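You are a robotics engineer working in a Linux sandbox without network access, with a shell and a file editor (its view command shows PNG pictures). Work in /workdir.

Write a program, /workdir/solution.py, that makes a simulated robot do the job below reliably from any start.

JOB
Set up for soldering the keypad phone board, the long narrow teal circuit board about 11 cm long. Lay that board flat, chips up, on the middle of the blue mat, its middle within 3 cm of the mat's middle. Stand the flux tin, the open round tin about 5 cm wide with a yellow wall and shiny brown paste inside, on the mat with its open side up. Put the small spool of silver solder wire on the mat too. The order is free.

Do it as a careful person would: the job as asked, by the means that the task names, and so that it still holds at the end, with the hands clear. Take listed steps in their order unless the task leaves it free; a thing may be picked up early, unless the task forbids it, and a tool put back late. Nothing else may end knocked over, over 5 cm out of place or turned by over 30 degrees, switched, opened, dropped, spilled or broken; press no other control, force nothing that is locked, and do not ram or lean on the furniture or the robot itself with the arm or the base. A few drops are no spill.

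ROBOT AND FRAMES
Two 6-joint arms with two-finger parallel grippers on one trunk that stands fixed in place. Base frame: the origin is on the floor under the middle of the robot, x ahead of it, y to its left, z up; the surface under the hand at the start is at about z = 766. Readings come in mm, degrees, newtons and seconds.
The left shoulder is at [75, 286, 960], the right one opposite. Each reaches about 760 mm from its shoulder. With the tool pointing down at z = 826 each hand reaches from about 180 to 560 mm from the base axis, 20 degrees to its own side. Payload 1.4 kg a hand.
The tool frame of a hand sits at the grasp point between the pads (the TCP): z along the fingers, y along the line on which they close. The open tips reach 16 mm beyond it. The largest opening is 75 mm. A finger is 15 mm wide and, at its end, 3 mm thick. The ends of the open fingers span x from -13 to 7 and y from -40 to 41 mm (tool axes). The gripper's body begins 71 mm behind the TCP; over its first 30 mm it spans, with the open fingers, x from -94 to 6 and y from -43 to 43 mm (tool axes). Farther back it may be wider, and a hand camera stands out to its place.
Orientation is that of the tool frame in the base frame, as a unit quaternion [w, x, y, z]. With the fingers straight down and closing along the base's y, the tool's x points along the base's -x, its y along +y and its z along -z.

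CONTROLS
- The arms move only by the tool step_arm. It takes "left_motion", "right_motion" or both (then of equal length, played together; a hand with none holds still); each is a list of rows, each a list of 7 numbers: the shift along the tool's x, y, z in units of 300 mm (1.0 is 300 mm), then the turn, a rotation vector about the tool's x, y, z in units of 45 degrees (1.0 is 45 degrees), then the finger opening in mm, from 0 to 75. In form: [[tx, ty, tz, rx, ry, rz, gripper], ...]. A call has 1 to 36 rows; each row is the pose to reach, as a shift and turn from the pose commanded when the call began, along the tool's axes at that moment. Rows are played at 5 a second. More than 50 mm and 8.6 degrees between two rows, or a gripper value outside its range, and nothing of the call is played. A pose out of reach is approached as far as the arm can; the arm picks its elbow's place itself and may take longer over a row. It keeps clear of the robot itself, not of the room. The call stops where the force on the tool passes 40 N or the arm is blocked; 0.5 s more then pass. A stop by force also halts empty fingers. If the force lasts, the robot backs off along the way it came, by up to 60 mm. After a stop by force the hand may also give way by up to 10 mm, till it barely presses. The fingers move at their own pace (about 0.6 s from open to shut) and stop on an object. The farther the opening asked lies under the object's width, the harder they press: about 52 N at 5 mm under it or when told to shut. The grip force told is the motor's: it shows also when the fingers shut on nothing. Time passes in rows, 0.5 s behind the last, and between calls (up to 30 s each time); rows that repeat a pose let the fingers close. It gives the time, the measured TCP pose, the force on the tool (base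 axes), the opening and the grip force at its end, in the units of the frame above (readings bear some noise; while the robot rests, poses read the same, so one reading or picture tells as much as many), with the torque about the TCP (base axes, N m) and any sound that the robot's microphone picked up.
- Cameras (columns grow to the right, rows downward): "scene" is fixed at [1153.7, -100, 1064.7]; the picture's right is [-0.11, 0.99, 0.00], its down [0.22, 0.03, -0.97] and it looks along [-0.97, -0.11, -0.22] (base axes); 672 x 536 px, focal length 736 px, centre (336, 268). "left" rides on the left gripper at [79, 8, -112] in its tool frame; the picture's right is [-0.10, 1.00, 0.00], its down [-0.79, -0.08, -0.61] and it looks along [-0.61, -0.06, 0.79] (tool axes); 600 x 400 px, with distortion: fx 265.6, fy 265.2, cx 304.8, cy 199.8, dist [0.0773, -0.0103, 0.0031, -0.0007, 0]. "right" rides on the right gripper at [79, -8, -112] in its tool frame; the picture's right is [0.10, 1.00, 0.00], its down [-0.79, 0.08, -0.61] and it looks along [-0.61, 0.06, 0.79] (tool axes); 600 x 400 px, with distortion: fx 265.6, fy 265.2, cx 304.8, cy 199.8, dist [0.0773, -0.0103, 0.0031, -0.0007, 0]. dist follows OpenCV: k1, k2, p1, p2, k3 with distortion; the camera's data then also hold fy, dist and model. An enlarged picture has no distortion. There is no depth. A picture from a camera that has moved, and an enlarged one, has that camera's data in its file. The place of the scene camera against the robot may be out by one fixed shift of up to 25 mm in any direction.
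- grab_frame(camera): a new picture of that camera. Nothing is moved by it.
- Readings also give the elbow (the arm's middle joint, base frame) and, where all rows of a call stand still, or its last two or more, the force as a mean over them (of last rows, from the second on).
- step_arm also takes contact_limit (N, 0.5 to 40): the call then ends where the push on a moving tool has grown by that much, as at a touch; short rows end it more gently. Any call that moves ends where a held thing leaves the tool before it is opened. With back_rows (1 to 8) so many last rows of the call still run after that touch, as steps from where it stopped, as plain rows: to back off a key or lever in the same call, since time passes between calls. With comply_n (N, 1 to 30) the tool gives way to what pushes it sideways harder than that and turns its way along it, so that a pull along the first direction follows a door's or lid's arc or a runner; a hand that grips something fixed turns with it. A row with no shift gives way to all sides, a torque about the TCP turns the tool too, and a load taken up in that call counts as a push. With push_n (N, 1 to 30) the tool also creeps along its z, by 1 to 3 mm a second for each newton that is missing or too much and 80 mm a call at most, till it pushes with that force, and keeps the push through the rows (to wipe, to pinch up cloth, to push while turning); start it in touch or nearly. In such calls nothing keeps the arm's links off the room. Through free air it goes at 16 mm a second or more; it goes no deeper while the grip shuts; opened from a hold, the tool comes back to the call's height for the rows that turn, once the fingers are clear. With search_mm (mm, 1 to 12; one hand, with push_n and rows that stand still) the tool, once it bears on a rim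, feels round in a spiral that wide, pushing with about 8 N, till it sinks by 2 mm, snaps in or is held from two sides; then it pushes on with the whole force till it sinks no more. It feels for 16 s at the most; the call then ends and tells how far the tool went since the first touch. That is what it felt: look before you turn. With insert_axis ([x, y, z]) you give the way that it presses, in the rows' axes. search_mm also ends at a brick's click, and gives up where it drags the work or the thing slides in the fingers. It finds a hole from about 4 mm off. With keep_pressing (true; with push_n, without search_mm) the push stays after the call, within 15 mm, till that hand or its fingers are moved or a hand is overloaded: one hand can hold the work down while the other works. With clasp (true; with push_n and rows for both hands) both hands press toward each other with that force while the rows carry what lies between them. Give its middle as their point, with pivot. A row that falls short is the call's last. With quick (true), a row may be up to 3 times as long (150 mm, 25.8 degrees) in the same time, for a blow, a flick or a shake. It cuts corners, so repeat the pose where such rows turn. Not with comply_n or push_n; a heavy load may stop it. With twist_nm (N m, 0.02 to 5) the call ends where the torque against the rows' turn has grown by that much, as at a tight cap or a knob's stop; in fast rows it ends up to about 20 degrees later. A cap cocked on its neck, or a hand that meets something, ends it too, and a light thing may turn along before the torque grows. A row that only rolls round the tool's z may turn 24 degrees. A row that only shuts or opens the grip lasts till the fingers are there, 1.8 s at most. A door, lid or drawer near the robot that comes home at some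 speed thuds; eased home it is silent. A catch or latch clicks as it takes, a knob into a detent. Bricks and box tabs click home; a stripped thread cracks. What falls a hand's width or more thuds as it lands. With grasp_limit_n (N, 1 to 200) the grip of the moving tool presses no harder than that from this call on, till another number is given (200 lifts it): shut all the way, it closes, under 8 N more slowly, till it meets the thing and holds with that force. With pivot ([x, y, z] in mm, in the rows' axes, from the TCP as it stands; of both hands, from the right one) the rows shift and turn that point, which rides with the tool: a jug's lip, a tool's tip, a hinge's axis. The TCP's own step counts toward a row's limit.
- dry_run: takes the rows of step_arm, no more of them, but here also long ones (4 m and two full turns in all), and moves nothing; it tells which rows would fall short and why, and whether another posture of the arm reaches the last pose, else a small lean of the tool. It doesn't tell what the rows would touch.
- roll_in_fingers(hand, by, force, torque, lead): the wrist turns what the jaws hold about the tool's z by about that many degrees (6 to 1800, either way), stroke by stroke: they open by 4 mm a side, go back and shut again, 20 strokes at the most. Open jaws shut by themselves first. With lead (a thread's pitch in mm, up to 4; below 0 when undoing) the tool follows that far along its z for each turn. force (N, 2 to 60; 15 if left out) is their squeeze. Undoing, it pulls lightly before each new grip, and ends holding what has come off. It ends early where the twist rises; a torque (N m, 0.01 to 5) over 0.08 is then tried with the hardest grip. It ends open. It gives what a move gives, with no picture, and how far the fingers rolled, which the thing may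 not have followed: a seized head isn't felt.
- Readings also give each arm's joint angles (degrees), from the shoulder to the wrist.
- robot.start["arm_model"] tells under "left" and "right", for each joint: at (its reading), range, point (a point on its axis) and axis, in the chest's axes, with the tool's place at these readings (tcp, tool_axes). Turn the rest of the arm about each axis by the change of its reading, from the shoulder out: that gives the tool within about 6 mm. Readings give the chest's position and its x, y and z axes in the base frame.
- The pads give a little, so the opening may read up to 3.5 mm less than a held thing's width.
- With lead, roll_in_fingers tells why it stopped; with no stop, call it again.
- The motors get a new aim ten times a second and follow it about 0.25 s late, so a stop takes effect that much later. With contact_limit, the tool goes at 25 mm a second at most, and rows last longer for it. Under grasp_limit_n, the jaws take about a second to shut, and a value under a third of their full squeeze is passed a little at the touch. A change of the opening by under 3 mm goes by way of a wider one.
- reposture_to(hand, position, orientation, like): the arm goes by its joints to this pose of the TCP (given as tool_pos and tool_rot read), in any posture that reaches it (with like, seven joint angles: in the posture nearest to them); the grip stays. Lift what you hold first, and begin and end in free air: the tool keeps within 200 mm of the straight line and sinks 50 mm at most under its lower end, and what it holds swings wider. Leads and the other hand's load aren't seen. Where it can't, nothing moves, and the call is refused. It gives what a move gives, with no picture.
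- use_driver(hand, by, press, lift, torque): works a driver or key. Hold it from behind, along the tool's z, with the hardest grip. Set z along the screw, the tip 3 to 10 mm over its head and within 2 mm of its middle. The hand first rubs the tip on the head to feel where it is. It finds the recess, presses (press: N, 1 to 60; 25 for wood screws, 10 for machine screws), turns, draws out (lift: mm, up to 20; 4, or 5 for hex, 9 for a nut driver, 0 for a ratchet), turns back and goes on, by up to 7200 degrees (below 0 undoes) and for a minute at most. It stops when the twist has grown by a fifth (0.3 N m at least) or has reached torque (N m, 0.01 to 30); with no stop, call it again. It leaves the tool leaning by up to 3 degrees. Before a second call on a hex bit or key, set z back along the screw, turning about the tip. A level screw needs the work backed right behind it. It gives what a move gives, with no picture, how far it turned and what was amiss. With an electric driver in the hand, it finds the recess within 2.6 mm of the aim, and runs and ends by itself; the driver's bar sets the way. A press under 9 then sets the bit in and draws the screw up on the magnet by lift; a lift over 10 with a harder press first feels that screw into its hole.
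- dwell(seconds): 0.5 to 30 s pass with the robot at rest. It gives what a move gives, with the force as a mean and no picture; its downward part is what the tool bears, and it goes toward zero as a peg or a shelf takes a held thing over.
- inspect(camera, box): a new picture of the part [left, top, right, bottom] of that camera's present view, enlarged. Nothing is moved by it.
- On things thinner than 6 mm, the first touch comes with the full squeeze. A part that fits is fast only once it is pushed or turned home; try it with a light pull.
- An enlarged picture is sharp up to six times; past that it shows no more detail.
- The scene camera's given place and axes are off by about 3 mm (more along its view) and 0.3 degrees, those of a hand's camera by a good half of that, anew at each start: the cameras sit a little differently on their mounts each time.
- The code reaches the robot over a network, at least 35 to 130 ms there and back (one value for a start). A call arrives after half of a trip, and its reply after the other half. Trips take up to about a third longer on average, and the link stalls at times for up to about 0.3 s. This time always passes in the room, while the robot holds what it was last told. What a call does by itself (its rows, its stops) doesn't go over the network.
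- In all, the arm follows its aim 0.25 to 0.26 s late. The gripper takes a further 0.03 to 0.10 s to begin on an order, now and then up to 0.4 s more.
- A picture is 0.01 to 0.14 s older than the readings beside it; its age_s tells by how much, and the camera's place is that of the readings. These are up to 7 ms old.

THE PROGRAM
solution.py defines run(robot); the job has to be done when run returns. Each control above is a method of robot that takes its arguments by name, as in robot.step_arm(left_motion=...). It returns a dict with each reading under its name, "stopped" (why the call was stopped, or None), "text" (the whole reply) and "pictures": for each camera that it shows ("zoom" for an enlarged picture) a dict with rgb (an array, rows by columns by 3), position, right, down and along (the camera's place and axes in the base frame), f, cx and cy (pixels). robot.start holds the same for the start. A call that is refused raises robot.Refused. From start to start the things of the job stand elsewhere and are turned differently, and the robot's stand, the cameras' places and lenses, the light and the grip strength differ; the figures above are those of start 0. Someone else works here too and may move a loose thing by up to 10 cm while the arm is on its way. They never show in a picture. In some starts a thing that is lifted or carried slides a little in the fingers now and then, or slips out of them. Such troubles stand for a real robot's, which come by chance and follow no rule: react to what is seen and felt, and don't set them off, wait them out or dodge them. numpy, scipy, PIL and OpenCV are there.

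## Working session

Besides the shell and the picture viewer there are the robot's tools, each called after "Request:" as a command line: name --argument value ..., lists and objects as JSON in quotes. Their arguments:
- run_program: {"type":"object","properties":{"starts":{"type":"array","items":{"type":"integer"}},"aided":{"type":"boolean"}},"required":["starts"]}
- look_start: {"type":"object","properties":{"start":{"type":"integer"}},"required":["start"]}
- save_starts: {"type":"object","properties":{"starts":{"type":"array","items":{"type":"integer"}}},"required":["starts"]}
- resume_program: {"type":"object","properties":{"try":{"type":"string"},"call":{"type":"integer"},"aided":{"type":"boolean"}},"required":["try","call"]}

Start 0 reads:
time: 0.0
left_tool_pos: [263.3, 72.7, 1010.1]
left_tool_rot: [0.0, 0.0, 1.0, 0.005]
left_wrist_force: [0.2, 0.4, 0.0]
left_ft_torque: [0.02, 0.0, 0.03]
left_finger_gap: 75.0
left_finger_force: 0.1
left_joint angles: [42.8, 14.8, 0.0, 80.9, 84.6, 90.5, 42.8]
left_elbow: [125.4, 238.9, 1216.2]
right_tool_pos: [292.5, -158.3, 992.8]
right_tool_rot: [-0.002, -0.002, 1.0, 0.003]
right_wrist_force: [0.1, -0.4, 0.5]
right_ft_torque: [0.05, -0.02, -0.01]
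right_finger_gap: 75.1
right_finger_force: 0.0
right_joint angles: [27.0, 8.5, 0.0, 92.6, 78.9, 89.6, 26.8]
right_elbow: [113.4, -275.2, 1224.5]
chest position: [-0.0, -0.1, 959.9]
chest axes: [[1.0, -0.0002, 0.0], [0.0002, 1.0, 0.0], [0.0, 0.0, 1.0]]
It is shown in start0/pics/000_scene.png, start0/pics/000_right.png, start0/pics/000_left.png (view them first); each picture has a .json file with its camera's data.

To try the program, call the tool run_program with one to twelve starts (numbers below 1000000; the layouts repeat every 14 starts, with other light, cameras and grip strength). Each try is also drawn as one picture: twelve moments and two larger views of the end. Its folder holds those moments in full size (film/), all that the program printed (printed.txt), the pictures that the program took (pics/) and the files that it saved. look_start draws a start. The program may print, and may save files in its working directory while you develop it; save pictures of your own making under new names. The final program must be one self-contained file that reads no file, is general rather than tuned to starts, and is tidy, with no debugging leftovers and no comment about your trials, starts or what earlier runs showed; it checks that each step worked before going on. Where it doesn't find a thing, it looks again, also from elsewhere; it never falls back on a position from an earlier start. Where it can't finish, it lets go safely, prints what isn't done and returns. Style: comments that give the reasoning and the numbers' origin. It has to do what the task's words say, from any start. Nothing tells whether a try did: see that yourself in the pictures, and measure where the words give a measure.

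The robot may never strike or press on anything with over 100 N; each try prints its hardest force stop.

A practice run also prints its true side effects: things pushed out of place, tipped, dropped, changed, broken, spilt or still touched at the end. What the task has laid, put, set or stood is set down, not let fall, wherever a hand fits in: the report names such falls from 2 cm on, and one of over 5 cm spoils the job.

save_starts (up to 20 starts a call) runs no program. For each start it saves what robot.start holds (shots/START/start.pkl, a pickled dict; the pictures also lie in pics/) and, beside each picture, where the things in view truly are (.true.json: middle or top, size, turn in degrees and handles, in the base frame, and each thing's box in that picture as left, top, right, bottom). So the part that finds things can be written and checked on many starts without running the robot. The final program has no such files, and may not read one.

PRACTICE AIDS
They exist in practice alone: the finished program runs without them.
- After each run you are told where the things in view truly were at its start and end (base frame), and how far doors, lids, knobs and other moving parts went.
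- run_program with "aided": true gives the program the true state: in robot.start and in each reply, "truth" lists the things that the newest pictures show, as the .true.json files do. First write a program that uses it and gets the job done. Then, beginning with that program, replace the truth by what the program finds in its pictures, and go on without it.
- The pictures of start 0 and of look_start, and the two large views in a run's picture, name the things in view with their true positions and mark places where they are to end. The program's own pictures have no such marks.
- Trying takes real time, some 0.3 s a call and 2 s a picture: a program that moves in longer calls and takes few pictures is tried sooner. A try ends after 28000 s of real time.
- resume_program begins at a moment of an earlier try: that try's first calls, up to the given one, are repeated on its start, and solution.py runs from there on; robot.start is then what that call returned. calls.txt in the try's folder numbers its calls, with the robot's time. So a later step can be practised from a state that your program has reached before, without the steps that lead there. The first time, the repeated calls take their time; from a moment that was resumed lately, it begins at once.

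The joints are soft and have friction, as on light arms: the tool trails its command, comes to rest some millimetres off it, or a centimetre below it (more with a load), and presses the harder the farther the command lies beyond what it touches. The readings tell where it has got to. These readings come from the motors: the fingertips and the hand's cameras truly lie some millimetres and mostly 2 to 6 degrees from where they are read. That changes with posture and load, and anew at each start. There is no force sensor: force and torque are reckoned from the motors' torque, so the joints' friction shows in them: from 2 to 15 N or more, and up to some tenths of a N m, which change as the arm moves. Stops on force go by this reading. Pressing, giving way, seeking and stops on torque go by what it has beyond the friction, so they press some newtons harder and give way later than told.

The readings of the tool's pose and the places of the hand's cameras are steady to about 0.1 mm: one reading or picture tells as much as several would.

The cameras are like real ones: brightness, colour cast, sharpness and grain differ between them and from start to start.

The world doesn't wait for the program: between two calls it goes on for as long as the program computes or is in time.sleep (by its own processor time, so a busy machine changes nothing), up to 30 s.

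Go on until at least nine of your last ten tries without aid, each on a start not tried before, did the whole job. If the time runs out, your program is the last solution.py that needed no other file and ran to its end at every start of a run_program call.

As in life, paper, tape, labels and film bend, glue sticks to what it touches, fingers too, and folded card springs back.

```bash
cd /workdir; ls -laR . | head -50; cat start0/pics/*.json; nproc; free -g; python3 -c "import cv2, numpy, scipy; print(cv2.__version__, numpy.__version__, scipy.__version__)"; pip list 2>/dev/null
```

```text
.:
total 16
drwxr-xr-x  4 agent agent 4096 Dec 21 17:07 .
drwxr-xr-x 22 root  root  4096 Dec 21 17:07 ..
drwxr-xr-x  2 agent agent 4096 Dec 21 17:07 pics
drwxr-xr-x  3 agent agent 4096 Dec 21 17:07 start0

./pics:
total 8
drwxr-xr-x 2 agent agent 4096 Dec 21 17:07 .
drwxr-xr-x 4 agent agent 4096 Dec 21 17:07 ..

./start0:
total 12
drwxr-xr-x 3 agent agent 4096 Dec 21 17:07 .
drwxr-xr-x 4 agent agent 4096 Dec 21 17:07 ..
drwxr-xr-x 2 agent agent 4096 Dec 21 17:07 pics

./start0/pics:
total 1068
drwxr-xr-x 2 agent agent   4096 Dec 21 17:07 .
drwxr-xr-x 3 agent agent   4096 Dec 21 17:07 ..
-rw-r--r-- 1 agent agent    273 Jan  1  1970 000_left.json
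-rw-r--r-- 1 agent agent 314676 Jan  1  1970 000_left.png
-rw-r--r-- 1 agent agent    275 Jan  1  1970 000_right.json
-rw-r--r-- 1 agent agent 318754 Jan  1  1970 000_right.png
-rw-r--r-- 1 agent agent    198 Jan  1  1970 000_scene.json
-rw-r--r-- 1 agent agent 436204 Jan  1  1970 000_scene.png
{"position": [184.0, 79.5, 1122.7], "right": [0.0978, 0.9952, 0.0111], "down": [0.7863, -0.0841, 0.6121], "along": [0.61, -0.0511, -0.7908], "f": 265.6, "cx": 304.8, "cy": 199.8, "fy": 265.2, "dist": [0.0773, -0.0103, 0.0031, -0.0007, 0], "model": "radial", "age_s": 0.109}{"position": [214.3, -166.9, 1105.4], "right": [-0.1002, 0.995, 0.0062], "down": [0.7882, 0.0757, 0.6107], "along": [0.6072, 0.0661, -0.7918], "f": 265.6, "cx": 304.8, "cy": 199.8, "fy": 265.2, "dist": [0.0773, -0.0103, 0.0031, -0.0007, 0], "model": "radial", "age_s": 0.123}{"position": [1153.7, -100.0, 1064.7], "right": [-0.1144, 0.9934, 0.0], "down": [0.2222, 0.0256, -0.9747], "along": [-0.9683, -0.1115, -0.2237], "f": 736.3, "cx": 336.0, "cy": 268.0, "age_s": 0.114}2
               total        used        free      shared  buff/cache   available
Mem:               3           0           3           0           0           3
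Swap:              0           0           0
4.12.0 2.3.5 1.16.1
```

View /workdir/start0/pics/000_scene.png

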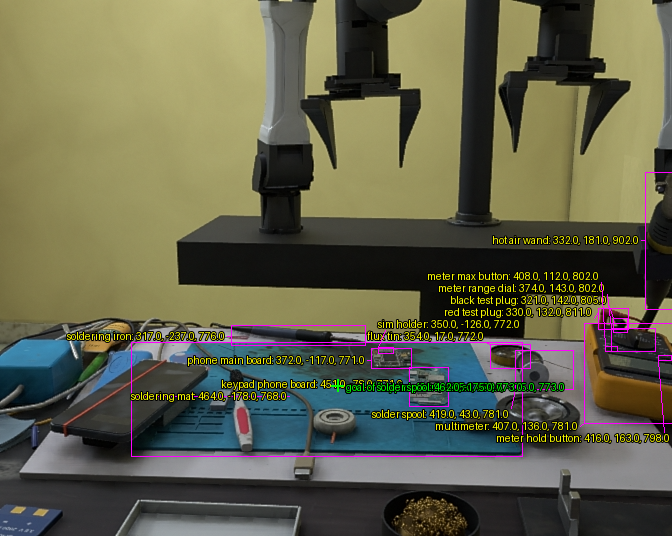

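View /workdir/start0/pics/000_right.png

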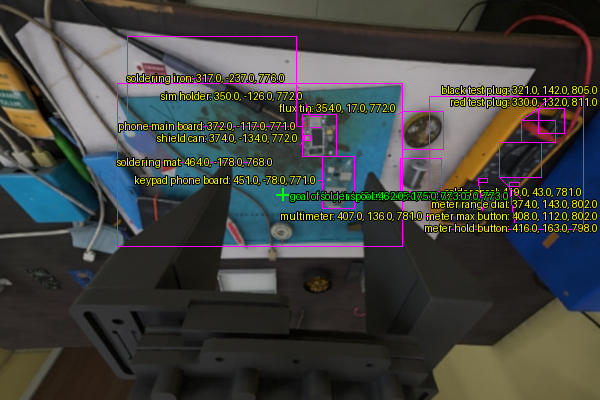

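View /workdir/start0/pics/000_left.png

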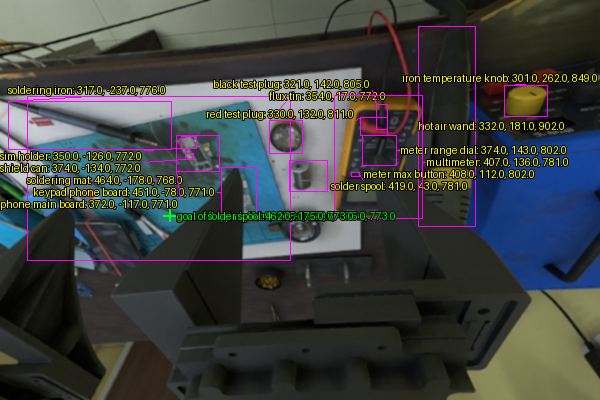

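Request:
save_starts --starts '[0,1,2,3,4,5,6,7,8,9,10,11,12,13,14,15,16,17,18,19]'

```text
shots/0: start.pkl, pics/000_scene.true.json, pics/000_right.true.json, pics/000_left.true.json
shots/1: start.pkl, pics/000_scene.true.json, pics/000_right.true.json, pics/000_left.true.json
shots/2: start.pkl, pics/000_scene.true.json, pics/000_right.true.json, pics/000_left.true.json
shots/3: start.pkl, pics/000_scene.true.json, pics/000_right.true.json, pics/000_left.true.json
shots/4: start.pkl, pics/000_scene.true.json, pics/000_right.true.json, pics/000_left.true.json
shots/5: start.pkl, pics/000_scene.true.json, pics/000_right.true.json, pics/000_left.true.json
shots/6: start.pkl, pics/000_scene.true.json, pics/000_right.true.json, pics/000_left.true.json
shots/7: start.pkl, pics/000_scene.true.json, pics/000_right.true.json, pics/000_left.true.json
shots/8: start.pkl, pics/000_scene.true.json, pics/000_right.true.json, pics/000_left.true.json
shots/9: start.pkl, pics/000_scene.true.json, pics/000_right.true.json, pics/000_left.true.json
shots/10: start.pkl, pics/000_scene.true.json, pics/000_right.true.json, pics/000_left.true.json
shots/11: start.pkl, pics/000_scene.true.json, pics/000_right.true.json, pics/000_left.true.json
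shots/12: start.pkl, pics/000_scene.true.json, pics/000_right.true.json, pics/000_left.true.json
shots/13: start.pkl, pics/000_scene.true.json, pics/000_right.true.json, pics/000_left.true.json
shots/14: start.pkl, pics/000_scene.true.json, pics/000_right.true.json, pics/000_left.true.json
shots/15: start.pkl, pics/000_scene.true.json, pics/000_right.true.json, pics/000_left.true.json
shots/16: start.pkl, pics/000_scene.true.json, pics/000_right.true.json, pics/000_left.true.json
shots/17: start.pkl, pics/000_scene.true.json, pics/000_right.true.json, pics/000_left.true.json
shots/18: start.pkl, pics/000_scene.true.json, pics/000_right.true.json, pics/000_left.true.json
shots/19: start.pkl, pics/000_scene.true.json, pics/000_right.true.json, pics/000_left.true.json
```

```bash
cd /workdir; ls shots/0 shots/0/pics; cat shots/0/pics/000_scene.true.json; python3 -c "
import pickle
d=pickle.load(open('shots/0/start.pkl','rb'))
for k,v in d.items():
    if k=='pictures':
        for c,p in v.items(): print(c,{a:(b if a!='rgb' else b.shape) for a,b in p.items()})
    else: print(k,':',v)
"
```

```text
shots/0:
pics
start.pkl

shots/0/pics:
000_left.json
000_left.png
000_left.true.json
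000_right.json
000_right.png
000_right.true.json
000_scene.json
000_scene.png
000_scene.true.json
{"time_s": 0.0, "things": [{"name": "keypad phone board", "centre": [451.0, -78.0, 771.0], "size": [38.0, 101.0, 3.0], "yaw": -90.0, "tilt": 0, "foot_top_z": [770.0, 773.0], "box": [409, 367, 448, 406]}, {"name": "soldering mat", "centre": [464.0, -178.0, 768.0], "size": [341.0, 286.0, 4.0], "yaw": -83.0, "tilt": 0, "foot_top_z": [766.0, 770.0], "box": [131, 342, 522, 456]}, {"name": "flux tin", "centre": [354.0, 17.0, 772.0], "size": [46.0, 46.0, 12.0], "yaw": -162.0, "tilt": 0, "foot_top_z": [766.0, 778.0], "box": [490, 344, 530, 368]}, {"name": "solder spool", "centre": [419.0, 43.0, 781.0], "size": [56.0, 39.0, 29.0], "yaw": -90.0, "tilt": 0, "foot_top_z": [766.0, 795.0], "box": [515, 350, 573, 389]}, {"name": "hot air wand", "centre": [332.0, 181.0, 902.0], "size": [44.0, 260.0, 42.0], "yaw": -96.0, "tilt": 47, "foot_top_z": [792.0, 1013.0], "box": [645, 172, 672, 309]}, {"name": "red test plug", "centre": [330.0, 132.0, 811.0], "size": [30.0, 14.0, 24.0], "yaw": -99.0, "tilt": 5, "foot_top_z": [797.0, 824.0], "box": [598, 308, 628, 329]}, {"name": "black test plug", "centre": [321.0, 142.0, 805.0], "size": [13.0, 30.0, 14.0], "yaw": -99.0, "tilt": 5, "foot_top_z": [797.0, 813.0], "box": [613, 318, 627, 332]}, {"name": "sim holder", "centre": [350.0, -126.0, 772.0], "size": [16.0, 14.0, 2.0], "yaw": -83.0, "tilt": 0, "foot_top_z": [771.0, 773.0], "box": [378, 347, 393, 353]}, {"name": "soldering iron", "centre": [317.0, -237.0, 776.0], "size": [18.0, 191.0, 17.0], "yaw": -23.0, "tilt": 6, "foot_top_z": [761.0, 791.0], "box": [231, 325, 365, 345]}, {"name": "shield can", "centre": [374.0, -134.0, 772.0], "size": [8.0, 8.0, 2.0], "yaw": -83.0, "tilt": 0, "foot_top_z": [771.0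, 773.0]}, {"name": "phone main board", "centre": [372.0, -117.0, 771.0], "size": [45.0, 61.0, 3.0], "yaw": -83.0, "tilt": 0, "foot_top_z": [770.0, 772.0], "box": [371, 348, 411, 368]}, {"name": "meter range dial", "centre": [374.0, 143.0, 802.0], "handles": [[374.0, 144.0, 805.0]], "moves": "turns", "axis": [0.0, 0.09, 1.0], "pivot": [374.0, 143.0, 798.0], "now": -0.0, "shut_open": [-120.0, 120.0], "box": [611, 328, 655, 351]}, {"name": "meter max button", "centre": [408.0, 112.0, 802.0], "moves": "slides", "axis": [0.0, -0.09, -1.0], "now": -0.0, "shut_open": [0.0, 2.0], "box": [605, 346, 617, 351]}, {"name": "iron temperature knob", "centre": [301.0, 262.0, 849.0], "handles": [[300.0, 262.0, 849.0]], "moves": "turns", "axis": [1.0, 0.08, 0.0], "pivot": [310.0, 263.0, 849.0], "now": 0.0, "shut_open": [-120.0, 120.0]}, {"name": "multimeter", "centre": [407.0, 136.0, 781.0], "size": [87.0, 192.0, 33.0], "yaw": -99.0, "tilt": 5, "foot_top_z": [759.0, 803.0], "box": [584, 323, 672, 423]}, {"name": "meter hold button", "centre": [416.0, 163.0, 798.0], "moves": "slides", "axis": [0.0, -0.09, -1.0], "now": -0.0, "shut_open": [0.0, 2.0], "box": [658, 355, 671, 360]}]}stopped : None
text : time: 0.0
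left_tool_pos: [263.3, 72.7, 1010.1]
left_tool_rot: [0.0, 0.0, 1.0, 0.005]
left_wrist_force: [0.2, 0.4, 0.0]
left_ft_torque: [0.02, 0.0, 0.03]
left_finger_gap: 75.0
left_finger_force: 0.1
left_joint angles: [42.8, 14.8, 0.0, 80.9, 84.6, 90.5, 42.8]
left_elbow: [125.4, 238.9, 1216.2]
right_tool_pos: [292.5, -158.3, 992.8]
right_tool_rot: [-0.002, -0.002, 1.0, 0.003]
right_wrist_force: [0.1, -0.4, 0.5]
right_ft_torque: [0.05, -0.02, -0.01]
right_finger_gap: 75.1
right_finger_force: 0.0
right_joint angles: [27.0, 8.5, 0.0, 92.6, 78.9, 89.6, 26.8]
right_elbow: [113.4, -275.2, 1224.5]
chest position: [-0.0, -0.1, 959.9]
chest axes: [[1.0, -0.0002, 0.0], [0.0002, 1.0, 0.0], [0.0, 0.0, 1.0]]
time : 0.0
left_tool_pos : [263.3, 72.7, 1010.1]
left_tool_rot : [0.0, 0.0, 1.0, 0.005]
left_wrist_force : [0.2, 0.4, 0.0]
left_ft_torque : [0.02, 0.0, 0.03]
left_finger_gap : 75.0
left_finger_force : 0.1
left_joint angles : [42.8, 14.8, 0.0, 80.9, 84.6, 90.5, 42.8]
left_elbow : [125.4, 238.9, 1216.2]
right_tool_pos : [292.5, -158.3, 992.8]
right_tool_rot : [-0.002, -0.002, 1.0, 0.003]
right_wrist_force : [0.1, -0.4, 0.5]
right_ft_torque : [0.05, -0.02, -0.01]
right_finger_gap : 75.1
right_finger_force : 0.0
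right_joint angles : [27.0, 8.5, 0.0, 92.6, 78.9, 89.6, 26.8]
right_elbow : [113.4, -275.2, 1224.5]
chest position : [-0.0, -0.1, 959.9]
chest axes : [[1.0, -0.0002, 0.0], [0.0002, 1.0, 0.0], [0.0, 0.0, 1.0]]
scene {'position': array([1153.7, -100. , 1064.7]), 'right': array([-0.1144,  0.9934,  0.    ]), 'down': array([ 0.2222,  0.0256, -0.9747]), 'along': array([-0.9683, -0.1115, -0.2237]), 'f': 736.3, 'cx': 336.0, 'cy': 268.0, 'age_s': 0.114, 'rgb': (536, 672, 3)}
right {'position': array([ 214.3, -166.9, 1105.4]), 'right': array([-0.1002,  0.995 ,  0.0062]), 'down': array([0.7882, 0.0757, 0.6107]), 'along': array([ 0.6072,  0.0661, -0.7918]), 'f': 265.6, 'cx': 304.8, 'cy': 199.8, 'fy': 265.2, 'dist': array([ 0.0773, -0.0103,  0.0031, -0.0007,  0.    ]), 'model': 'radial', 'age_s': 0.123, 'rgb': (400, 600, 3)}
left {'position': array([ 184. ,   79.5, 1122.7]), 'right': array([0.0978, 0.9952, 0.0111]), 'down': array([ 0.7863, -0.0841,  0.6121]), 'along': array([ 0.61  , -0.0511, -0.7908]), 'f': 265.6, 'cx': 304.8, 'cy': 199.8, 'fy': 265.2, 'dist': array([ 0.0773, -0.0103,  0.0031, -0.0007,  0.    ]), 'model': 'radial', 'age_s': 0.109, 'rgb': (400, 600, 3)}
arm_model : {'left': {'at': [42.8, 14.82, 0.0, 80.94, 84.62, 90.48, 42.81], 'range': [[-148.0, 173.0], [-88.0, 118.0], [0.0, 0.0], [2.0, 175.0], [-88.0, 88.0], [2.0, 178.0], [-118.0, 118.0]], 'point': [[60.0, 300.0, -40.9], [74.7, 286.4, 0.0], [74.7, 286.4, 0.0], [124.2, 240.5, 255.2], [307.5, 70.8, 290.3], [336.1, 44.3, 216.0], [307.2, 71.5, 181.0]], 'axis': [[0.0, 0.0, -1.0], [0.6794, 0.7338, 0.0], [0.0, 0.0, 0.0], [0.6794, 0.7338, 0.0], [0.6794, 0.7338, 0.0], [0.7337, -0.6794, -0.0066], [-0.0008, -0.0106, 0.9999]], 'slides': [False, False, False, False, False, False, False], 'tcp': [263.3, 72.9, 50.0], 'tool_axes':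 [[-1.0, -0.0001, -0.0008], [-0.0002, 0.9999, 0.0106], [0.0008, 0.0106, -0.9999]]}, 'right': {'at': [26.98, 8.45, 0.0, 92.61, 78.93, 89.65, 26.77], 'range': [[-148.0, 173.0], [-88.0, 118.0], [0.0, 0.0], [2.0, 175.0], [-88.0, 88.0], [2.0, 178.0], [-118.0, 118.0]], 'point': [[60.0, -300.0, -40.9], [77.8, -290.9, 0.0], [77.8, -290.9, 0.0], [112.4, -273.3, 261.1], [336.9, -159.0, 273.0], [372.2, -141.1, 199.0], [336.9, -158.8, 163.7]], 'axis': [[0.0, 0.0, 1.0], [-0.4536, 0.8912, 0.0], [0.0, 0.0, 0.0], [-0.4536, 0.8912, 0.0], [-0.4536, 0.8912, 0.0], [-0.8912, -0.4536, -0.0001], [-0.0027, 0.0055, -1.0]], 'slides': [False, False, False, False, False, False, False], 'tcp': [292.5, -158.3, 32.8], 'tool_axes': [[-1.0, -0.0036, 0.0026], [-0.0036, 1.0, 0.0055], [-0.0027, 0.0055, -1.0]]}}
```

```bash
cd /workdir; mkdir -p dev view; cat > dev/tab.py <<'E'
import json,pickle,sys
import numpy as np
for s in range(20):
    T={}
    for c in ('scene','left','right'):
        for t in json.load(open(f'shots/{s}/pics/000_{c}.true.json'))['things']:
            T[t['name']]=t
    d=pickle.load(open(f'shots/{s}/start.pkl','rb'))
    print('---',s,d['left_tool_pos'],d['right_tool_pos'],d['pictures']['scene']['position'],d['pictures']['scene']['f'],d['pictures']['left']['f'],d['chest position'])
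    for n,t in T.items():
        if 'size' in t and n in ('keypad phone board','soldering mat','flux tin','solder spool','phone main board','soldering iron','multimeter','hot air wand') or n not in ('keypad phone board','soldering mat','flux tin','solder spool','phone main board','soldering iron','multimeter','hot air wand','red test plug','black test plug','sim holder','shield can','meter range dial','meter max button','iron temperature knob','meter hold button'):
            print('   ',n,t['centre'],t.get('size'),t.get('yaw'),t.get('tilt'),t.get('foot_top_z'))
E
python3 dev/tab.py
python3 - <<'E'
import pickle,cv2,numpy as np
for k in range(0,14,4):
    ims=[]
    for s in range(k,k+4):
        d=pickle.load(open(f'/workdir/shots/{s}/start.pkl','rb'))
        im=d['pictures']['scene']['rgb'][:,:,::-1].copy()
        cv2.putText(im,str(s),(10,30),0,1,(0,0,255),2)
        ims.append(im)
    cv2.imwrite(f'/workdir/view/scene{k}.png',np.vstack([np.hstack(ims[:2]),np.hstack(ims[2:])]))
E
```

```text
--- 0 [263.3, 72.7, 1010.1] [292.5, -158.3, 992.8] [1153.7 -100.  1064.7] 736.3 265.6 [-0.0, -0.1, 959.9]
    keypad phone board [451.0, -78.0, 771.0] [38.0, 101.0, 3.0] -90.0 0 [770.0, 773.0]
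    soldering mat [464.0, -178.0, 768.0] [341.0, 286.0, 4.0] -83.0 0 [766.0, 770.0]
    flux tin [354.0, 17.0, 772.0] [46.0, 46.0, 12.0] -162.0 0 [766.0, 778.0]
    solder spool [419.0, 43.0, 781.0] [56.0, 39.0, 29.0] -90.0 0 [766.0, 795.0]
    hot air wand [332.0, 181.0, 902.0] [44.0, 260.0, 42.0] -96.0 47 [792.0, 1013.0]
    soldering iron [317.0, -237.0, 776.0] [18.0, 191.0, 17.0] -23.0 6 [761.0, 791.0]
    phone main board [372.0, -117.0, 771.0] [45.0, 61.0, 3.0] -83.0 0 [770.0, 772.0]
    multimeter [407.0, 136.0, 781.0] [87.0, 192.0, 33.0] -99.0 5 [759.0, 803.0]
--- 1 [316.0, 99.3, 952.6] [295.0, -155.1, 1007.1] [1075.9 -415.3 1109.9] 686.7 265.6 [-0.1, -0.1, 960.0]
    keypad phone board [451.0, -28.0, 771.0] [38.0, 101.0, 3.0] -90.0 0 [770.0, 773.0]
    soldering mat [464.0, -128.0, 768.0] [341.0, 286.0, 4.0] -83.0 0 [766.0, 770.0]
    flux tin [335.0, 54.0, 772.0] [46.0, 46.0, 12.0] 128.0 0 [766.0, 778.0]
    solder spool [419.0, 93.0, 781.0] [56.0, 39.0, 29.0] -90.0 0 [766.0, 795.0]
    hot air wand [332.0, 231.0, 902.0] [44.0, 260.0, 42.0] -96.0 47 [792.0, 1013.0]
    multimeter [407.0, 186.0, 781.0] [87.0, 192.0, 33.0] -99.0 5 [759.0, 803.0]
    soldering iron [317.0, -187.0, 776.0] [18.0, 191.0, 17.0] -23.0 6 [761.0, 791.0]
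    phone main board [372.0, -67.0, 771.0] [45.0, 61.0, 3.0] -83.0 0 [770.0, 772.0]
--- 2 [298.0, 149.1, 952.2] [298.8, -148.8, 978.7] [1122.9   56.  1171.4] 736.3 265.6 [0.0, 0.1, 960.0]
    keypad phone board [451.0, -28.0, 771.0] [38.0, 101.0, 3.0] -90.0 0 [770.0, 773.0]
    soldering mat [464.0, -128.0, 768.0] [341.0, 286.0, 4.0] -83.0 0 [766.0, 770.0]
    flux tin [331.0, 69.0, 772.0] [46.0, 46.0, 12.0] 167.0 0 [766.0, 778.0]
    solder spool [419.0, 93.0, 781.0] [56.0, 39.0, 29.0] -90.0 0 [766.0, 795.0]
    hot air wand [332.0, 231.0, 902.0] [44.0, 260.0, 42.0] -96.0 47 [792.0, 1013.0]
    multimeter [407.0, 186.0, 781.0] [87.0, 192.0, 33.0] -99.0 5 [759.0, 803.0]
    soldering iron [317.0, -187.0, 776.0] [18.0, 191.0, 17.0] -23.0 6 [761.0, 791.0]
    iron switch [304.0, 311.0, 801.0] None None None None
--- 3 [261.3, 83.6, 998.2] [346.8, -186.3, 951.7] [1134.7  170.1 1115.4] 723.2 265.6 [0.1, -0.1, 960.0]
    keypad phone board [501.0, -78.0, 771.0] [38.0, 101.0, 3.0] -90.0 0 [770.0, 773.0]
    soldering mat [514.0, -178.0, 768.0] [341.0, 286.0, 4.0] -83.0 0 [766.0, 770.0]
    flux tin [389.0, 26.0, 772.0] [46.0, 46.0, 12.0] 112.0 0 [766.0, 778.0]
    solder spool [469.0, 43.0, 781.0] [56.0, 39.0, 29.0] -90.0 0 [766.0, 795.0]
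    hot air wand [382.0, 181.0, 902.0] [44.0, 260.0, 42.0] -96.0 47 [792.0, 1013.0]
    soldering iron [367.0, -237.0, 776.0] [18.0, 191.0, 17.0] -23.0 6 [761.0, 791.0]
    phone main board [422.0, -118.0, 771.0] [45.0, 61.0, 3.0] -83.0 0 [770.0, 772.0]
    dirty usb cable [453.0, -317.0, 771.0] None None None None
    round opening pick [445.0, -350.0, 770.0] [38.0, 43.0, 1.0] -90.0 0 [770.0, 770.0]
    red backing film [465.0, -340.0, 770.0] [57.0, 76.0, 0.0] -90.0 1 [770.0, 771.0]
--- 4 [311.7, 123.6, 952.8] [313.2, -118.7, 952.3] [ 733.5 -796.2 1056.3] 736.3 265.6 [0.1, -0.2, 960.0]
    keypad phone board [451.0, -28.0, 771.0] [38.0, 101.0, 3.0] -90.0 0 [770.0, 773.0]
    soldering mat [464.0, -128.0, 768.0] [341.0, 286.0, 4.0] -83.0 0 [766.0, 770.0]
    flux tin [351.0, 55.0, 772.0] [46.0, 46.0, 12.0] 133.0 0 [766.0, 778.0]
    solder spool [419.0, 93.0, 781.0] [56.0, 39.0, 29.0] -90.0 0 [766.0, 795.0]
    hot air wand [332.0, 231.0, 902.0] [44.0, 260.0, 42.0] -96.0 47 [792.0, 1013.0]
    soldering iron [317.0, -187.0, 776.0] [18.0, 191.0, 17.0] -23.0 6 [761.0, 791.0]
    phone main board [372.0, -67.0, 771.0] [45.0, 61.0, 3.0] -83.0 0 [770.0, 772.0]
    multimeter [407.0, 186.0, 781.0] [87.0, 192.0, 33.0] -99.0 5 [759.0, 803.0]
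--- 5 [309.5, 128.0, 1010.2] [315.0, -105.6, 977.9] [ -128.5 -1110.9  1119.9] 736.3 265.6 [0.0, -0.0, 959.8]
    keypad phone board [501.0, -28.0, 771.0] [38.0, 101.0, 3.0] -90.0 0 [770.0, 773.0]
    soldering mat [514.0, -128.0, 768.0] [341.0, 286.0, 4.0] -83.0 0 [766.0, 770.0]
    flux tin [375.0, 81.0, 772.0] [46.0, 46.0, 12.0] 171.0 0 [766.0, 778.0]
    solder spool [452.0, 92.0, 781.0] [56.0, 39.0, 29.0] -173.0 0 [766.0, 795.0]
    hot air wand [382.0, 231.0, 902.0] [44.0, 260.0, 42.0] -96.0 47 [792.0, 1013.0]
    soldering iron [367.0, -187.0, 776.0] [18.0, 191.0, 17.0] -23.0 6 [761.0, 791.0]
    phone main board [422.0, -68.0, 771.0] [45.0, 61.0, 3.0] -83.0 0 [770.0, 772.0]
    multimeter [457.0, 186.0, 781.0] [87.0, 192.0, 33.0] -99.0 5 [759.0, 803.0]
--- 6 [309.9, 115.8, 951.7] [291.2, -161.3, 998.5] [1150.1 -189.1 1236.9] 722.3 265.6 [-0.0, -0.1, 960.2]
    keypad phone board [501.0, -28.0, 771.0] [38.0, 101.0, 3.0] -90.0 0 [770.0, 773.0]
    soldering mat [514.0, -128.0, 768.0] [341.0, 286.0, 4.0] -83.0 0 [766.0, 770.0]
    flux tin [410.0, 69.0, 772.0] [46.0, 46.0, 12.0] 87.0 0 [766.0, 778.0]
    solder spool [469.0, 93.0, 781.0] [56.0, 39.0, 29.0] -90.0 0 [766.0, 795.0]
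    hot air wand [382.0, 231.0, 902.0] [44.0, 260.0, 42.0] -96.0 47 [792.0, 1013.0]
    soldering iron [367.0, -187.0, 776.0] [18.0, 191.0, 17.0] -23.0 6 [761.0, 791.0]
    multimeter [457.0, 186.0, 781.0] [87.0, 192.0, 33.0] -99.0 5 [759.0, 803.0]
    iron switch [354.0, 311.0, 801.0] None None None None
--- 7 [356.3, 165.8, 953.0] [397.4, -298.7, 952.1] [  -82.3 -1083.4  1224.4] 736.3 265.6 [0.0, 0.1, 959.9]
    keypad phone board [451.0, 22.0, 771.0] [38.0, 101.0, 3.0] -90.0 0 [770.0, 773.0]
    soldering mat [464.0, -78.0, 768.0] [341.0, 286.0, 4.0] -83.0 0 [766.0, 770.0]
    flux tin [333.0, 106.0, 772.0] [46.0, 46.0, 12.0] 137.0 0 [766.0, 778.0]
    solder spool [419.0, 143.0, 781.0] [56.0, 39.0, 29.0] -90.0 0 [766.0, 795.0]
    hot air wand [332.0, 281.0, 902.0] [44.0, 260.0, 42.0] -96.0 47 [792.0, 1013.0]
    steel spudger [448.0, -359.0, 804.0] [5.0, 125.0, 4.0] 121.0 0 [802.0, 806.0]
    uv torch button [470.0, -277.0, 786.0] None None None None
    gold usb plug [426.0, -367.0, 780.0] [16.0, 8.0, 20.0] -85.0 90 [776.0, 784.0]
    round opening pick [395.0, -250.0, 770.0] [38.0, 43.0, 1.0] -90.0 0 [770.0, 770.0]
    red backing film [415.0, -240.0, 770.0] [57.0, 76.0, 0.0] -90.0 1 [770.0, 771.0]
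    brown usb-c plug [445.0, -268.0, 769.0] [10.0, 6.0, 17.0] -76.0 90 [766.0, 772.0]
    multimeter [407.0, 236.0, 781.0] [87.0, 192.0, 33.0] -99.0 5 [759.0, 803.0]
--- 8 [318.7, 97.1, 952.6] [328.9, -217.3, 983.7] [1120.3  123.6 1226.6] 736.3 265.6 [0.0, -0.1, 960.0]
    keypad phone board [501.0, -78.0, 771.0] [38.0, 101.0, 3.0] -90.0 0 [770.0, 773.0]
    soldering mat [514.0, -178.0, 768.0] [341.0, 286.0, 4.0] -83.0 0 [766.0, 770.0]
    flux tin [349.0, 12.0, 772.0] [46.0, 46.0, 12.0] -3.0 0 [766.0, 778.0]
    solder spool [469.0, 43.0, 781.0] [56.0, 39.0, 29.0] -90.0 0 [766.0, 795.0]
    hot air wand [382.0, 181.0, 902.0] [44.0, 260.0, 42.0] -96.0 47 [792.0, 1013.0]
    soldering iron [367.0, -237.0, 776.0] [18.0, 191.0, 17.0] -23.0 6 [761.0, 791.0]
    iron switch [354.0, 261.0, 801.0] None None None None
    multimeter [457.0, 136.0, 781.0] [87.0, 192.0, 33.0] -99.0 5 [759.0, 803.0]
    air flow knob [348.0, 312.0, 849.0] None None None None
--- 9 [311.5, 119.8, 952.0] [341.9, -248.1, 1001.2] [1107.9  -65.5 1253.5] 736.3 265.6 [0.0, -0.1, 960.1]
    keypad phone board [451.0, -78.0, 771.0] [38.0, 101.0, 3.0] -90.0 0 [770.0, 773.0]
    soldering mat [464.0, -178.0, 768.0] [341.0, 286.0, 4.0] -83.0 0 [766.0, 770.0]
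    flux tin [307.0, 0.0, 772.0] [46.0, 46.0, 12.0] -75.0 0 [766.0, 778.0]
    solder spool [419.0, 43.0, 781.0] [56.0, 39.0, 29.0] -90.0 0 [766.0, 795.0]
    hot air wand [332.0, 181.0, 902.0] [44.0, 260.0, 42.0] -96.0 47 [792.0, 1013.0]
    multimeter [407.0, 136.0, 781.0] [87.0, 192.0, 33.0] -99.0 5 [759.0, 803.0]
    iron switch [304.0, 261.0, 801.0] None None None None
    air flow knob [298.0, 312.0, 849.0] None None None None
    soldering iron [317.0, -237.0, 776.0] [18.0, 191.0, 17.0] -23.0 6 [761.0, 791.0]
    hot air switch [300.0, 305.0, 801.0] None None None None
--- 10 [298.3, 153.3, 999.2] [292.3, -160.1, 973.9] [1106.4 -474.7 1081.3] 699.0 265.6 [-0.2, -0.2, 960.1]
    keypad phone board [501.0, -28.0, 771.0] [38.0, 101.0, 3.0] -90.0 0 [770.0, 773.0]
    soldering mat [514.0, -128.0, 768.0] [341.0, 286.0, 4.0] -83.0 0 [766.0, 770.0]
    flux tin [389.0, 60.0, 772.0] [46.0, 46.0, 12.0] 152.0 0 [766.0, 778.0]
    solder spool [469.0, 93.0, 781.0] [56.0, 39.0, 29.0] -90.0 0 [766.0, 795.0]
    hot air wand [382.0, 231.0, 902.0] [44.0, 260.0, 42.0] -96.0 47 [792.0, 1013.0]
    soldering iron [367.0, -187.0, 776.0] [18.0, 191.0, 17.0] -23.0 6 [761.0, 791.0]
    iron switch [354.0, 311.0, 801.0] None None None None
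    air flow knob [348.0, 362.0, 849.0] None None None None
    phone main board [422.0, -68.0, 771.0] [45.0, 61.0, 3.0] -83.0 0 [770.0, 772.0]
--- 11 [268.7, 51.2, 983.1] [321.0, -229.2, 1018.2] [ 986.9  241.7 1240.6] 709.7 265.6 [-0.1, -0.0, 959.9]
    keypad phone board [451.0, -78.0, 771.0] [38.0, 101.0, 3.0] -90.0 0 [770.0, 773.0]
    soldering mat [464.0, -178.0, 768.0] [341.0, 286.0, 4.0] -83.0 0 [766.0, 770.0]
    flux tin [309.0, 7.0, 772.0] [46.0, 46.0, 12.0] -25.0 0 [766.0, 778.0]
    solder spool [451.0, 32.0, 781.0] [56.0, 39.0, 29.0] 174.0 0 [766.0, 795.0]
    hot air wand [332.0, 181.0, 902.0] [44.0, 260.0, 42.0] -96.0 47 [792.0, 1013.0]
    soldering iron [317.0, -237.0, 776.0] [18.0, 191.0, 17.0] -23.0 6 [761.0, 791.0]
    multimeter [407.0, 136.0, 781.0] [87.0, 192.0, 33.0] -99.0 5 [759.0, 803.0]
    dirty usb cable [403.0, -317.0, 771.0] None None None None
--- 12 [265.0, 63.7, 1003.6] [300.2, -144.6, 1018.2] [1105.7   83.1 1108.4] 736.3 265.6 [-0.1, 0.1, 960.1]
    keypad phone board [451.0, -78.0, 771.0] [38.0, 101.0, 3.0] -90.0 0 [770.0, 773.0]
    soldering mat [464.0, -178.0, 768.0] [341.0, 286.0, 4.0] -83.0 0 [766.0, 770.0]
    flux tin [303.0, 5.0, 772.0] [46.0, 46.0, 12.0] 173.0 0 [766.0, 778.0]
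    solder spool [419.0, 43.0, 781.0] [56.0, 39.0, 29.0] -90.0 0 [766.0, 795.0]
    hot air wand [332.0, 181.0, 902.0] [44.0, 260.0, 42.0] -96.0 47 [792.0, 1013.0]
    phone main board [372.0, -117.0, 771.0] [45.0, 61.0, 3.0] -83.0 0 [770.0, 772.0]
    soldering iron [317.0, -237.0, 776.0] [18.0, 191.0, 17.0] -23.0 6 [761.0, 791.0]
    multimeter [407.0, 136.0, 781.0] [87.0, 192.0, 33.0] -99.0 5 [759.0, 803.0]
--- 13 [322.5, 83.3, 950.9] [341.6, -196.7, 951.8] [1073.1 -354.9 1239.4] 668.5 265.6 [-0.2, 0.2, 960.0]
    keypad phone board [451.0, -78.0, 771.0] [38.0, 101.0, 3.0] -90.0 0 [770.0, 773.0]
    soldering mat [464.0, -178.0, 768.0] [341.0, 286.0, 4.0] -83.0 0 [766.0, 770.0]
    flux tin [337.0, 9.0, 772.0] [46.0, 46.0, 12.0] -166.0 0 [766.0, 778.0]
    solder spool [419.0, 43.0, 781.0] [56.0, 39.0, 29.0] -90.0 0 [766.0, 795.0]
    hot air wand [332.0, 181.0, 902.0] [44.0, 260.0, 42.0] -96.0 47 [792.0, 1013.0]
    soldering iron [317.0, -237.0, 776.0] [18.0, 191.0, 17.0] -23.0 6 [761.0, 791.0]
    phone main board [372.0, -117.0, 771.0] [45.0, 61.0, 3.0] -83.0 0 [770.0, 772.0]
    multimeter [407.0, 136.0, 781.0] [87.0, 192.0, 33.0] -99.0 5 [759.0, 803.0]
--- 14 [266.6, 61.2, 990.6] [347.3, -184.3, 951.9] [1075.6  201.1 1056.9] 726.3 265.6 [0.1, 0.1, 959.9]
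    keypad phone board [451.0, -78.0, 771.0] [38.0, 101.0, 3.0] -90.0 0 [770.0, 773.0]
    soldering mat [464.0, -178.0, 768.0] [341.0, 286.0, 4.0] -83.0 0 [766.0, 770.0]
    flux tin [354.0, 17.0, 772.0] [46.0, 46.0, 12.0] -162.0 0 [766.0, 778.0]
    solder spool [419.0, 43.0, 781.0] [56.0, 39.0, 29.0] -90.0 0 [766.0, 795.0]
    hot air wand [332.0, 181.0, 902.0] [44.0, 260.0, 42.0] -96.0 47 [792.0, 1013.0]
    soldering iron [317.0, -237.0, 776.0] [18.0, 191.0, 17.0] -23.0 6 [761.0, 791.0]
    phone main board [372.0, -117.0, 771.0] [45.0, 61.0, 3.0] -83.0 0 [770.0, 772.0]
    dirty usb cable [403.0, -317.0, 771.0] None None None None
    red backing film [415.0, -340.0, 770.0] [57.0, 76.0, 0.0] -90.0 1 [770.0, 771.0]
    round opening pick [395.0, -350.0, 770.0] [38.0, 43.0, 1.0] -90.0 0 [770.0, 770.0]
--- 15 [304.7, 130.7, 1006.6] [308.5, -124.2, 951.8] [1095.6 -182.8 1244.3] 717.7 265.6 [0.0, -0.1, 959.8]
    keypad phone board [451.0, -28.0, 771.0] [38.0, 101.0, 3.0] -90.0 0 [770.0, 773.0]
    soldering mat [464.0, -128.0, 768.0] [341.0, 286.0, 4.0] -83.0 0 [766.0, 770.0]
    flux tin [335.0, 54.0, 772.0] [46.0, 46.0, 12.0] 128.0 0 [766.0, 778.0]
    solder spool [419.0, 93.0, 781.0] [56.0, 39.0, 29.0] -90.0 0 [766.0, 795.0]
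    hot air wand [332.0, 231.0, 902.0] [44.0, 260.0, 42.0] -96.0 47 [792.0, 1013.0]
    soldering iron [317.0, -187.0, 776.0] [18.0, 191.0, 17.0] -23.0 6 [761.0, 791.0]
    phone main board [372.0, -67.0, 771.0] [45.0, 61.0, 3.0] -83.0 0 [770.0, 772.0]
    dirty usb cable [403.0, -267.0, 771.0] None None None None
--- 16 [293.4, 157.6, 1016.2] [295.7, -155.0, 996.4] [1085.3 -405.  1104.9] 695.7 265.6 [0.1, 0.2, 959.8]
    keypad phone board [451.0, -28.0, 771.0] [38.0, 101.0, 3.0] -90.0 0 [770.0, 773.0]
    soldering mat [464.0, -128.0, 768.0] [341.0, 286.0, 4.0] -83.0 0 [766.0, 770.0]
    flux tin [331.0, 69.0, 772.0] [46.0, 46.0, 12.0] 167.0 0 [766.0, 778.0]
    solder spool [419.0, 93.0, 781.0] [56.0, 39.0, 29.0] -90.0 0 [766.0, 795.0]
    hot air wand [332.0, 231.0, 902.0] [44.0, 260.0, 42.0] -96.0 47 [792.0, 1013.0]
    soldering iron [317.0, -187.0, 776.0] [18.0, 191.0, 17.0] -23.0 6 [761.0, 791.0]
    phone main board [372.0, -67.0, 771.0] [45.0, 61.0, 3.0] -83.0 0 [770.0, 772.0]
    multimeter [407.0, 186.0, 781.0] [87.0, 192.0, 33.0] -99.0 5 [759.0, 803.0]
--- 17 [262.9, 79.4, 1016.9] [328.8, -216.6, 951.9] [1157.4   25.6 1187.7] 736.3 265.6 [0.0, 0.0, 960.1]
    keypad phone board [501.0, -78.0, 771.0] [38.0, 101.0, 3.0] -90.0 0 [770.0, 773.0]
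    soldering mat [514.0, -178.0, 768.0] [341.0, 286.0, 4.0] -83.0 0 [766.0, 770.0]
    flux tin [389.0, 26.0, 772.0] [46.0, 46.0, 12.0] 112.0 0 [766.0, 778.0]
    solder spool [469.0, 43.0, 781.0] [56.0, 39.0, 29.0] -90.0 0 [766.0, 795.0]
    soldering iron [367.0, -237.0, 776.0] [18.0, 191.0, 17.0] -23.0 6 [761.0, 791.0]
    hot air wand [382.0, 181.0, 902.0] [44.0, 260.0, 42.0] -96.0 47 [792.0, 1013.0]
    phone main board [422.0, -118.0, 771.0] [45.0, 61.0, 3.0] -83.0 0 [770.0, 772.0]
    dirty usb cable [453.0, -317.0, 771.0] None None None None
    round opening pick [445.0, -350.0, 770.0] [38.0, 43.0, 1.0] -90.0 0 [770.0, 770.0]
    red backing film [465.0, -340.0, 770.0] [57.0, 76.0, 0.0] -90.0 1 [770.0, 771.0]
--- 18 [320.7, 99.0, 952.4] [295.7, -153.9, 1006.6] [1123.7   -8.2 1170.6] 736.3 265.6 [0.2, -0.1, 959.9]
    keypad phone board [451.0, -28.0, 771.0] [38.0, 101.0, 3.0] -90.0 0 [770.0, 773.0]
    soldering mat [464.0, -128.0, 768.0] [341.0, 286.0, 4.0] -83.0 0 [766.0, 770.0]
    flux tin [351.0, 55.0, 772.0] [46.0, 46.0, 12.0] 133.0 0 [766.0, 778.0]
    solder spool [419.0, 93.0, 781.0] [56.0, 39.0, 29.0] -90.0 0 [766.0, 795.0]
    hot air wand [332.0, 231.0, 902.0] [44.0, 260.0, 42.0] -96.0 47 [792.0, 1013.0]
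    multimeter [407.0, 186.0, 781.0] [87.0, 192.0, 33.0] -99.0 5 [759.0, 803.0]
    soldering iron [317.0, -187.0, 776.0] [18.0, 191.0, 17.0] -23.0 6 [761.0, 791.0]
    phone main board [372.0, -67.0, 771.0] [45.0, 61.0, 3.0] -83.0 0 [770.0, 772.0]
--- 19 [313.7, 111.7, 996.0] [312.8, -112.2, 987.4] [1145.2 -168.9 1240. ] 715.8 265.6 [0.1, -0.1, 960.3]
    keypad phone board [501.0, -28.0, 771.0] [38.0, 101.0, 3.0] -90.0 0 [770.0, 773.0]
    soldering mat [514.0, -128.0, 768.0] [341.0, 286.0, 4.0] -83.0 0 [766.0, 770.0]
    flux tin [375.0, 81.0, 772.0] [46.0, 46.0, 12.0] 171.0 0 [766.0, 778.0]
    solder spool [452.0, 92.0, 781.0] [56.0, 39.0, 29.0] -173.0 0 [766.0, 795.0]
    hot air wand [382.0, 231.0, 902.0] [44.0, 260.0, 42.0] -96.0 47 [792.0, 1013.0]
    soldering iron [367.0, -187.0, 776.0] [18.0, 191.0, 17.0] -23.0 6 [761.0, 791.0]
    phone main board [422.0, -68.0, 771.0] [45.0, 61.0, 3.0] -83.0 0 [770.0, 772.0]
    multimeter [457.0, 186.0, 781.0] [87.0, 192.0, 33.0] -99.0 5 [759.0, 803.0]
```

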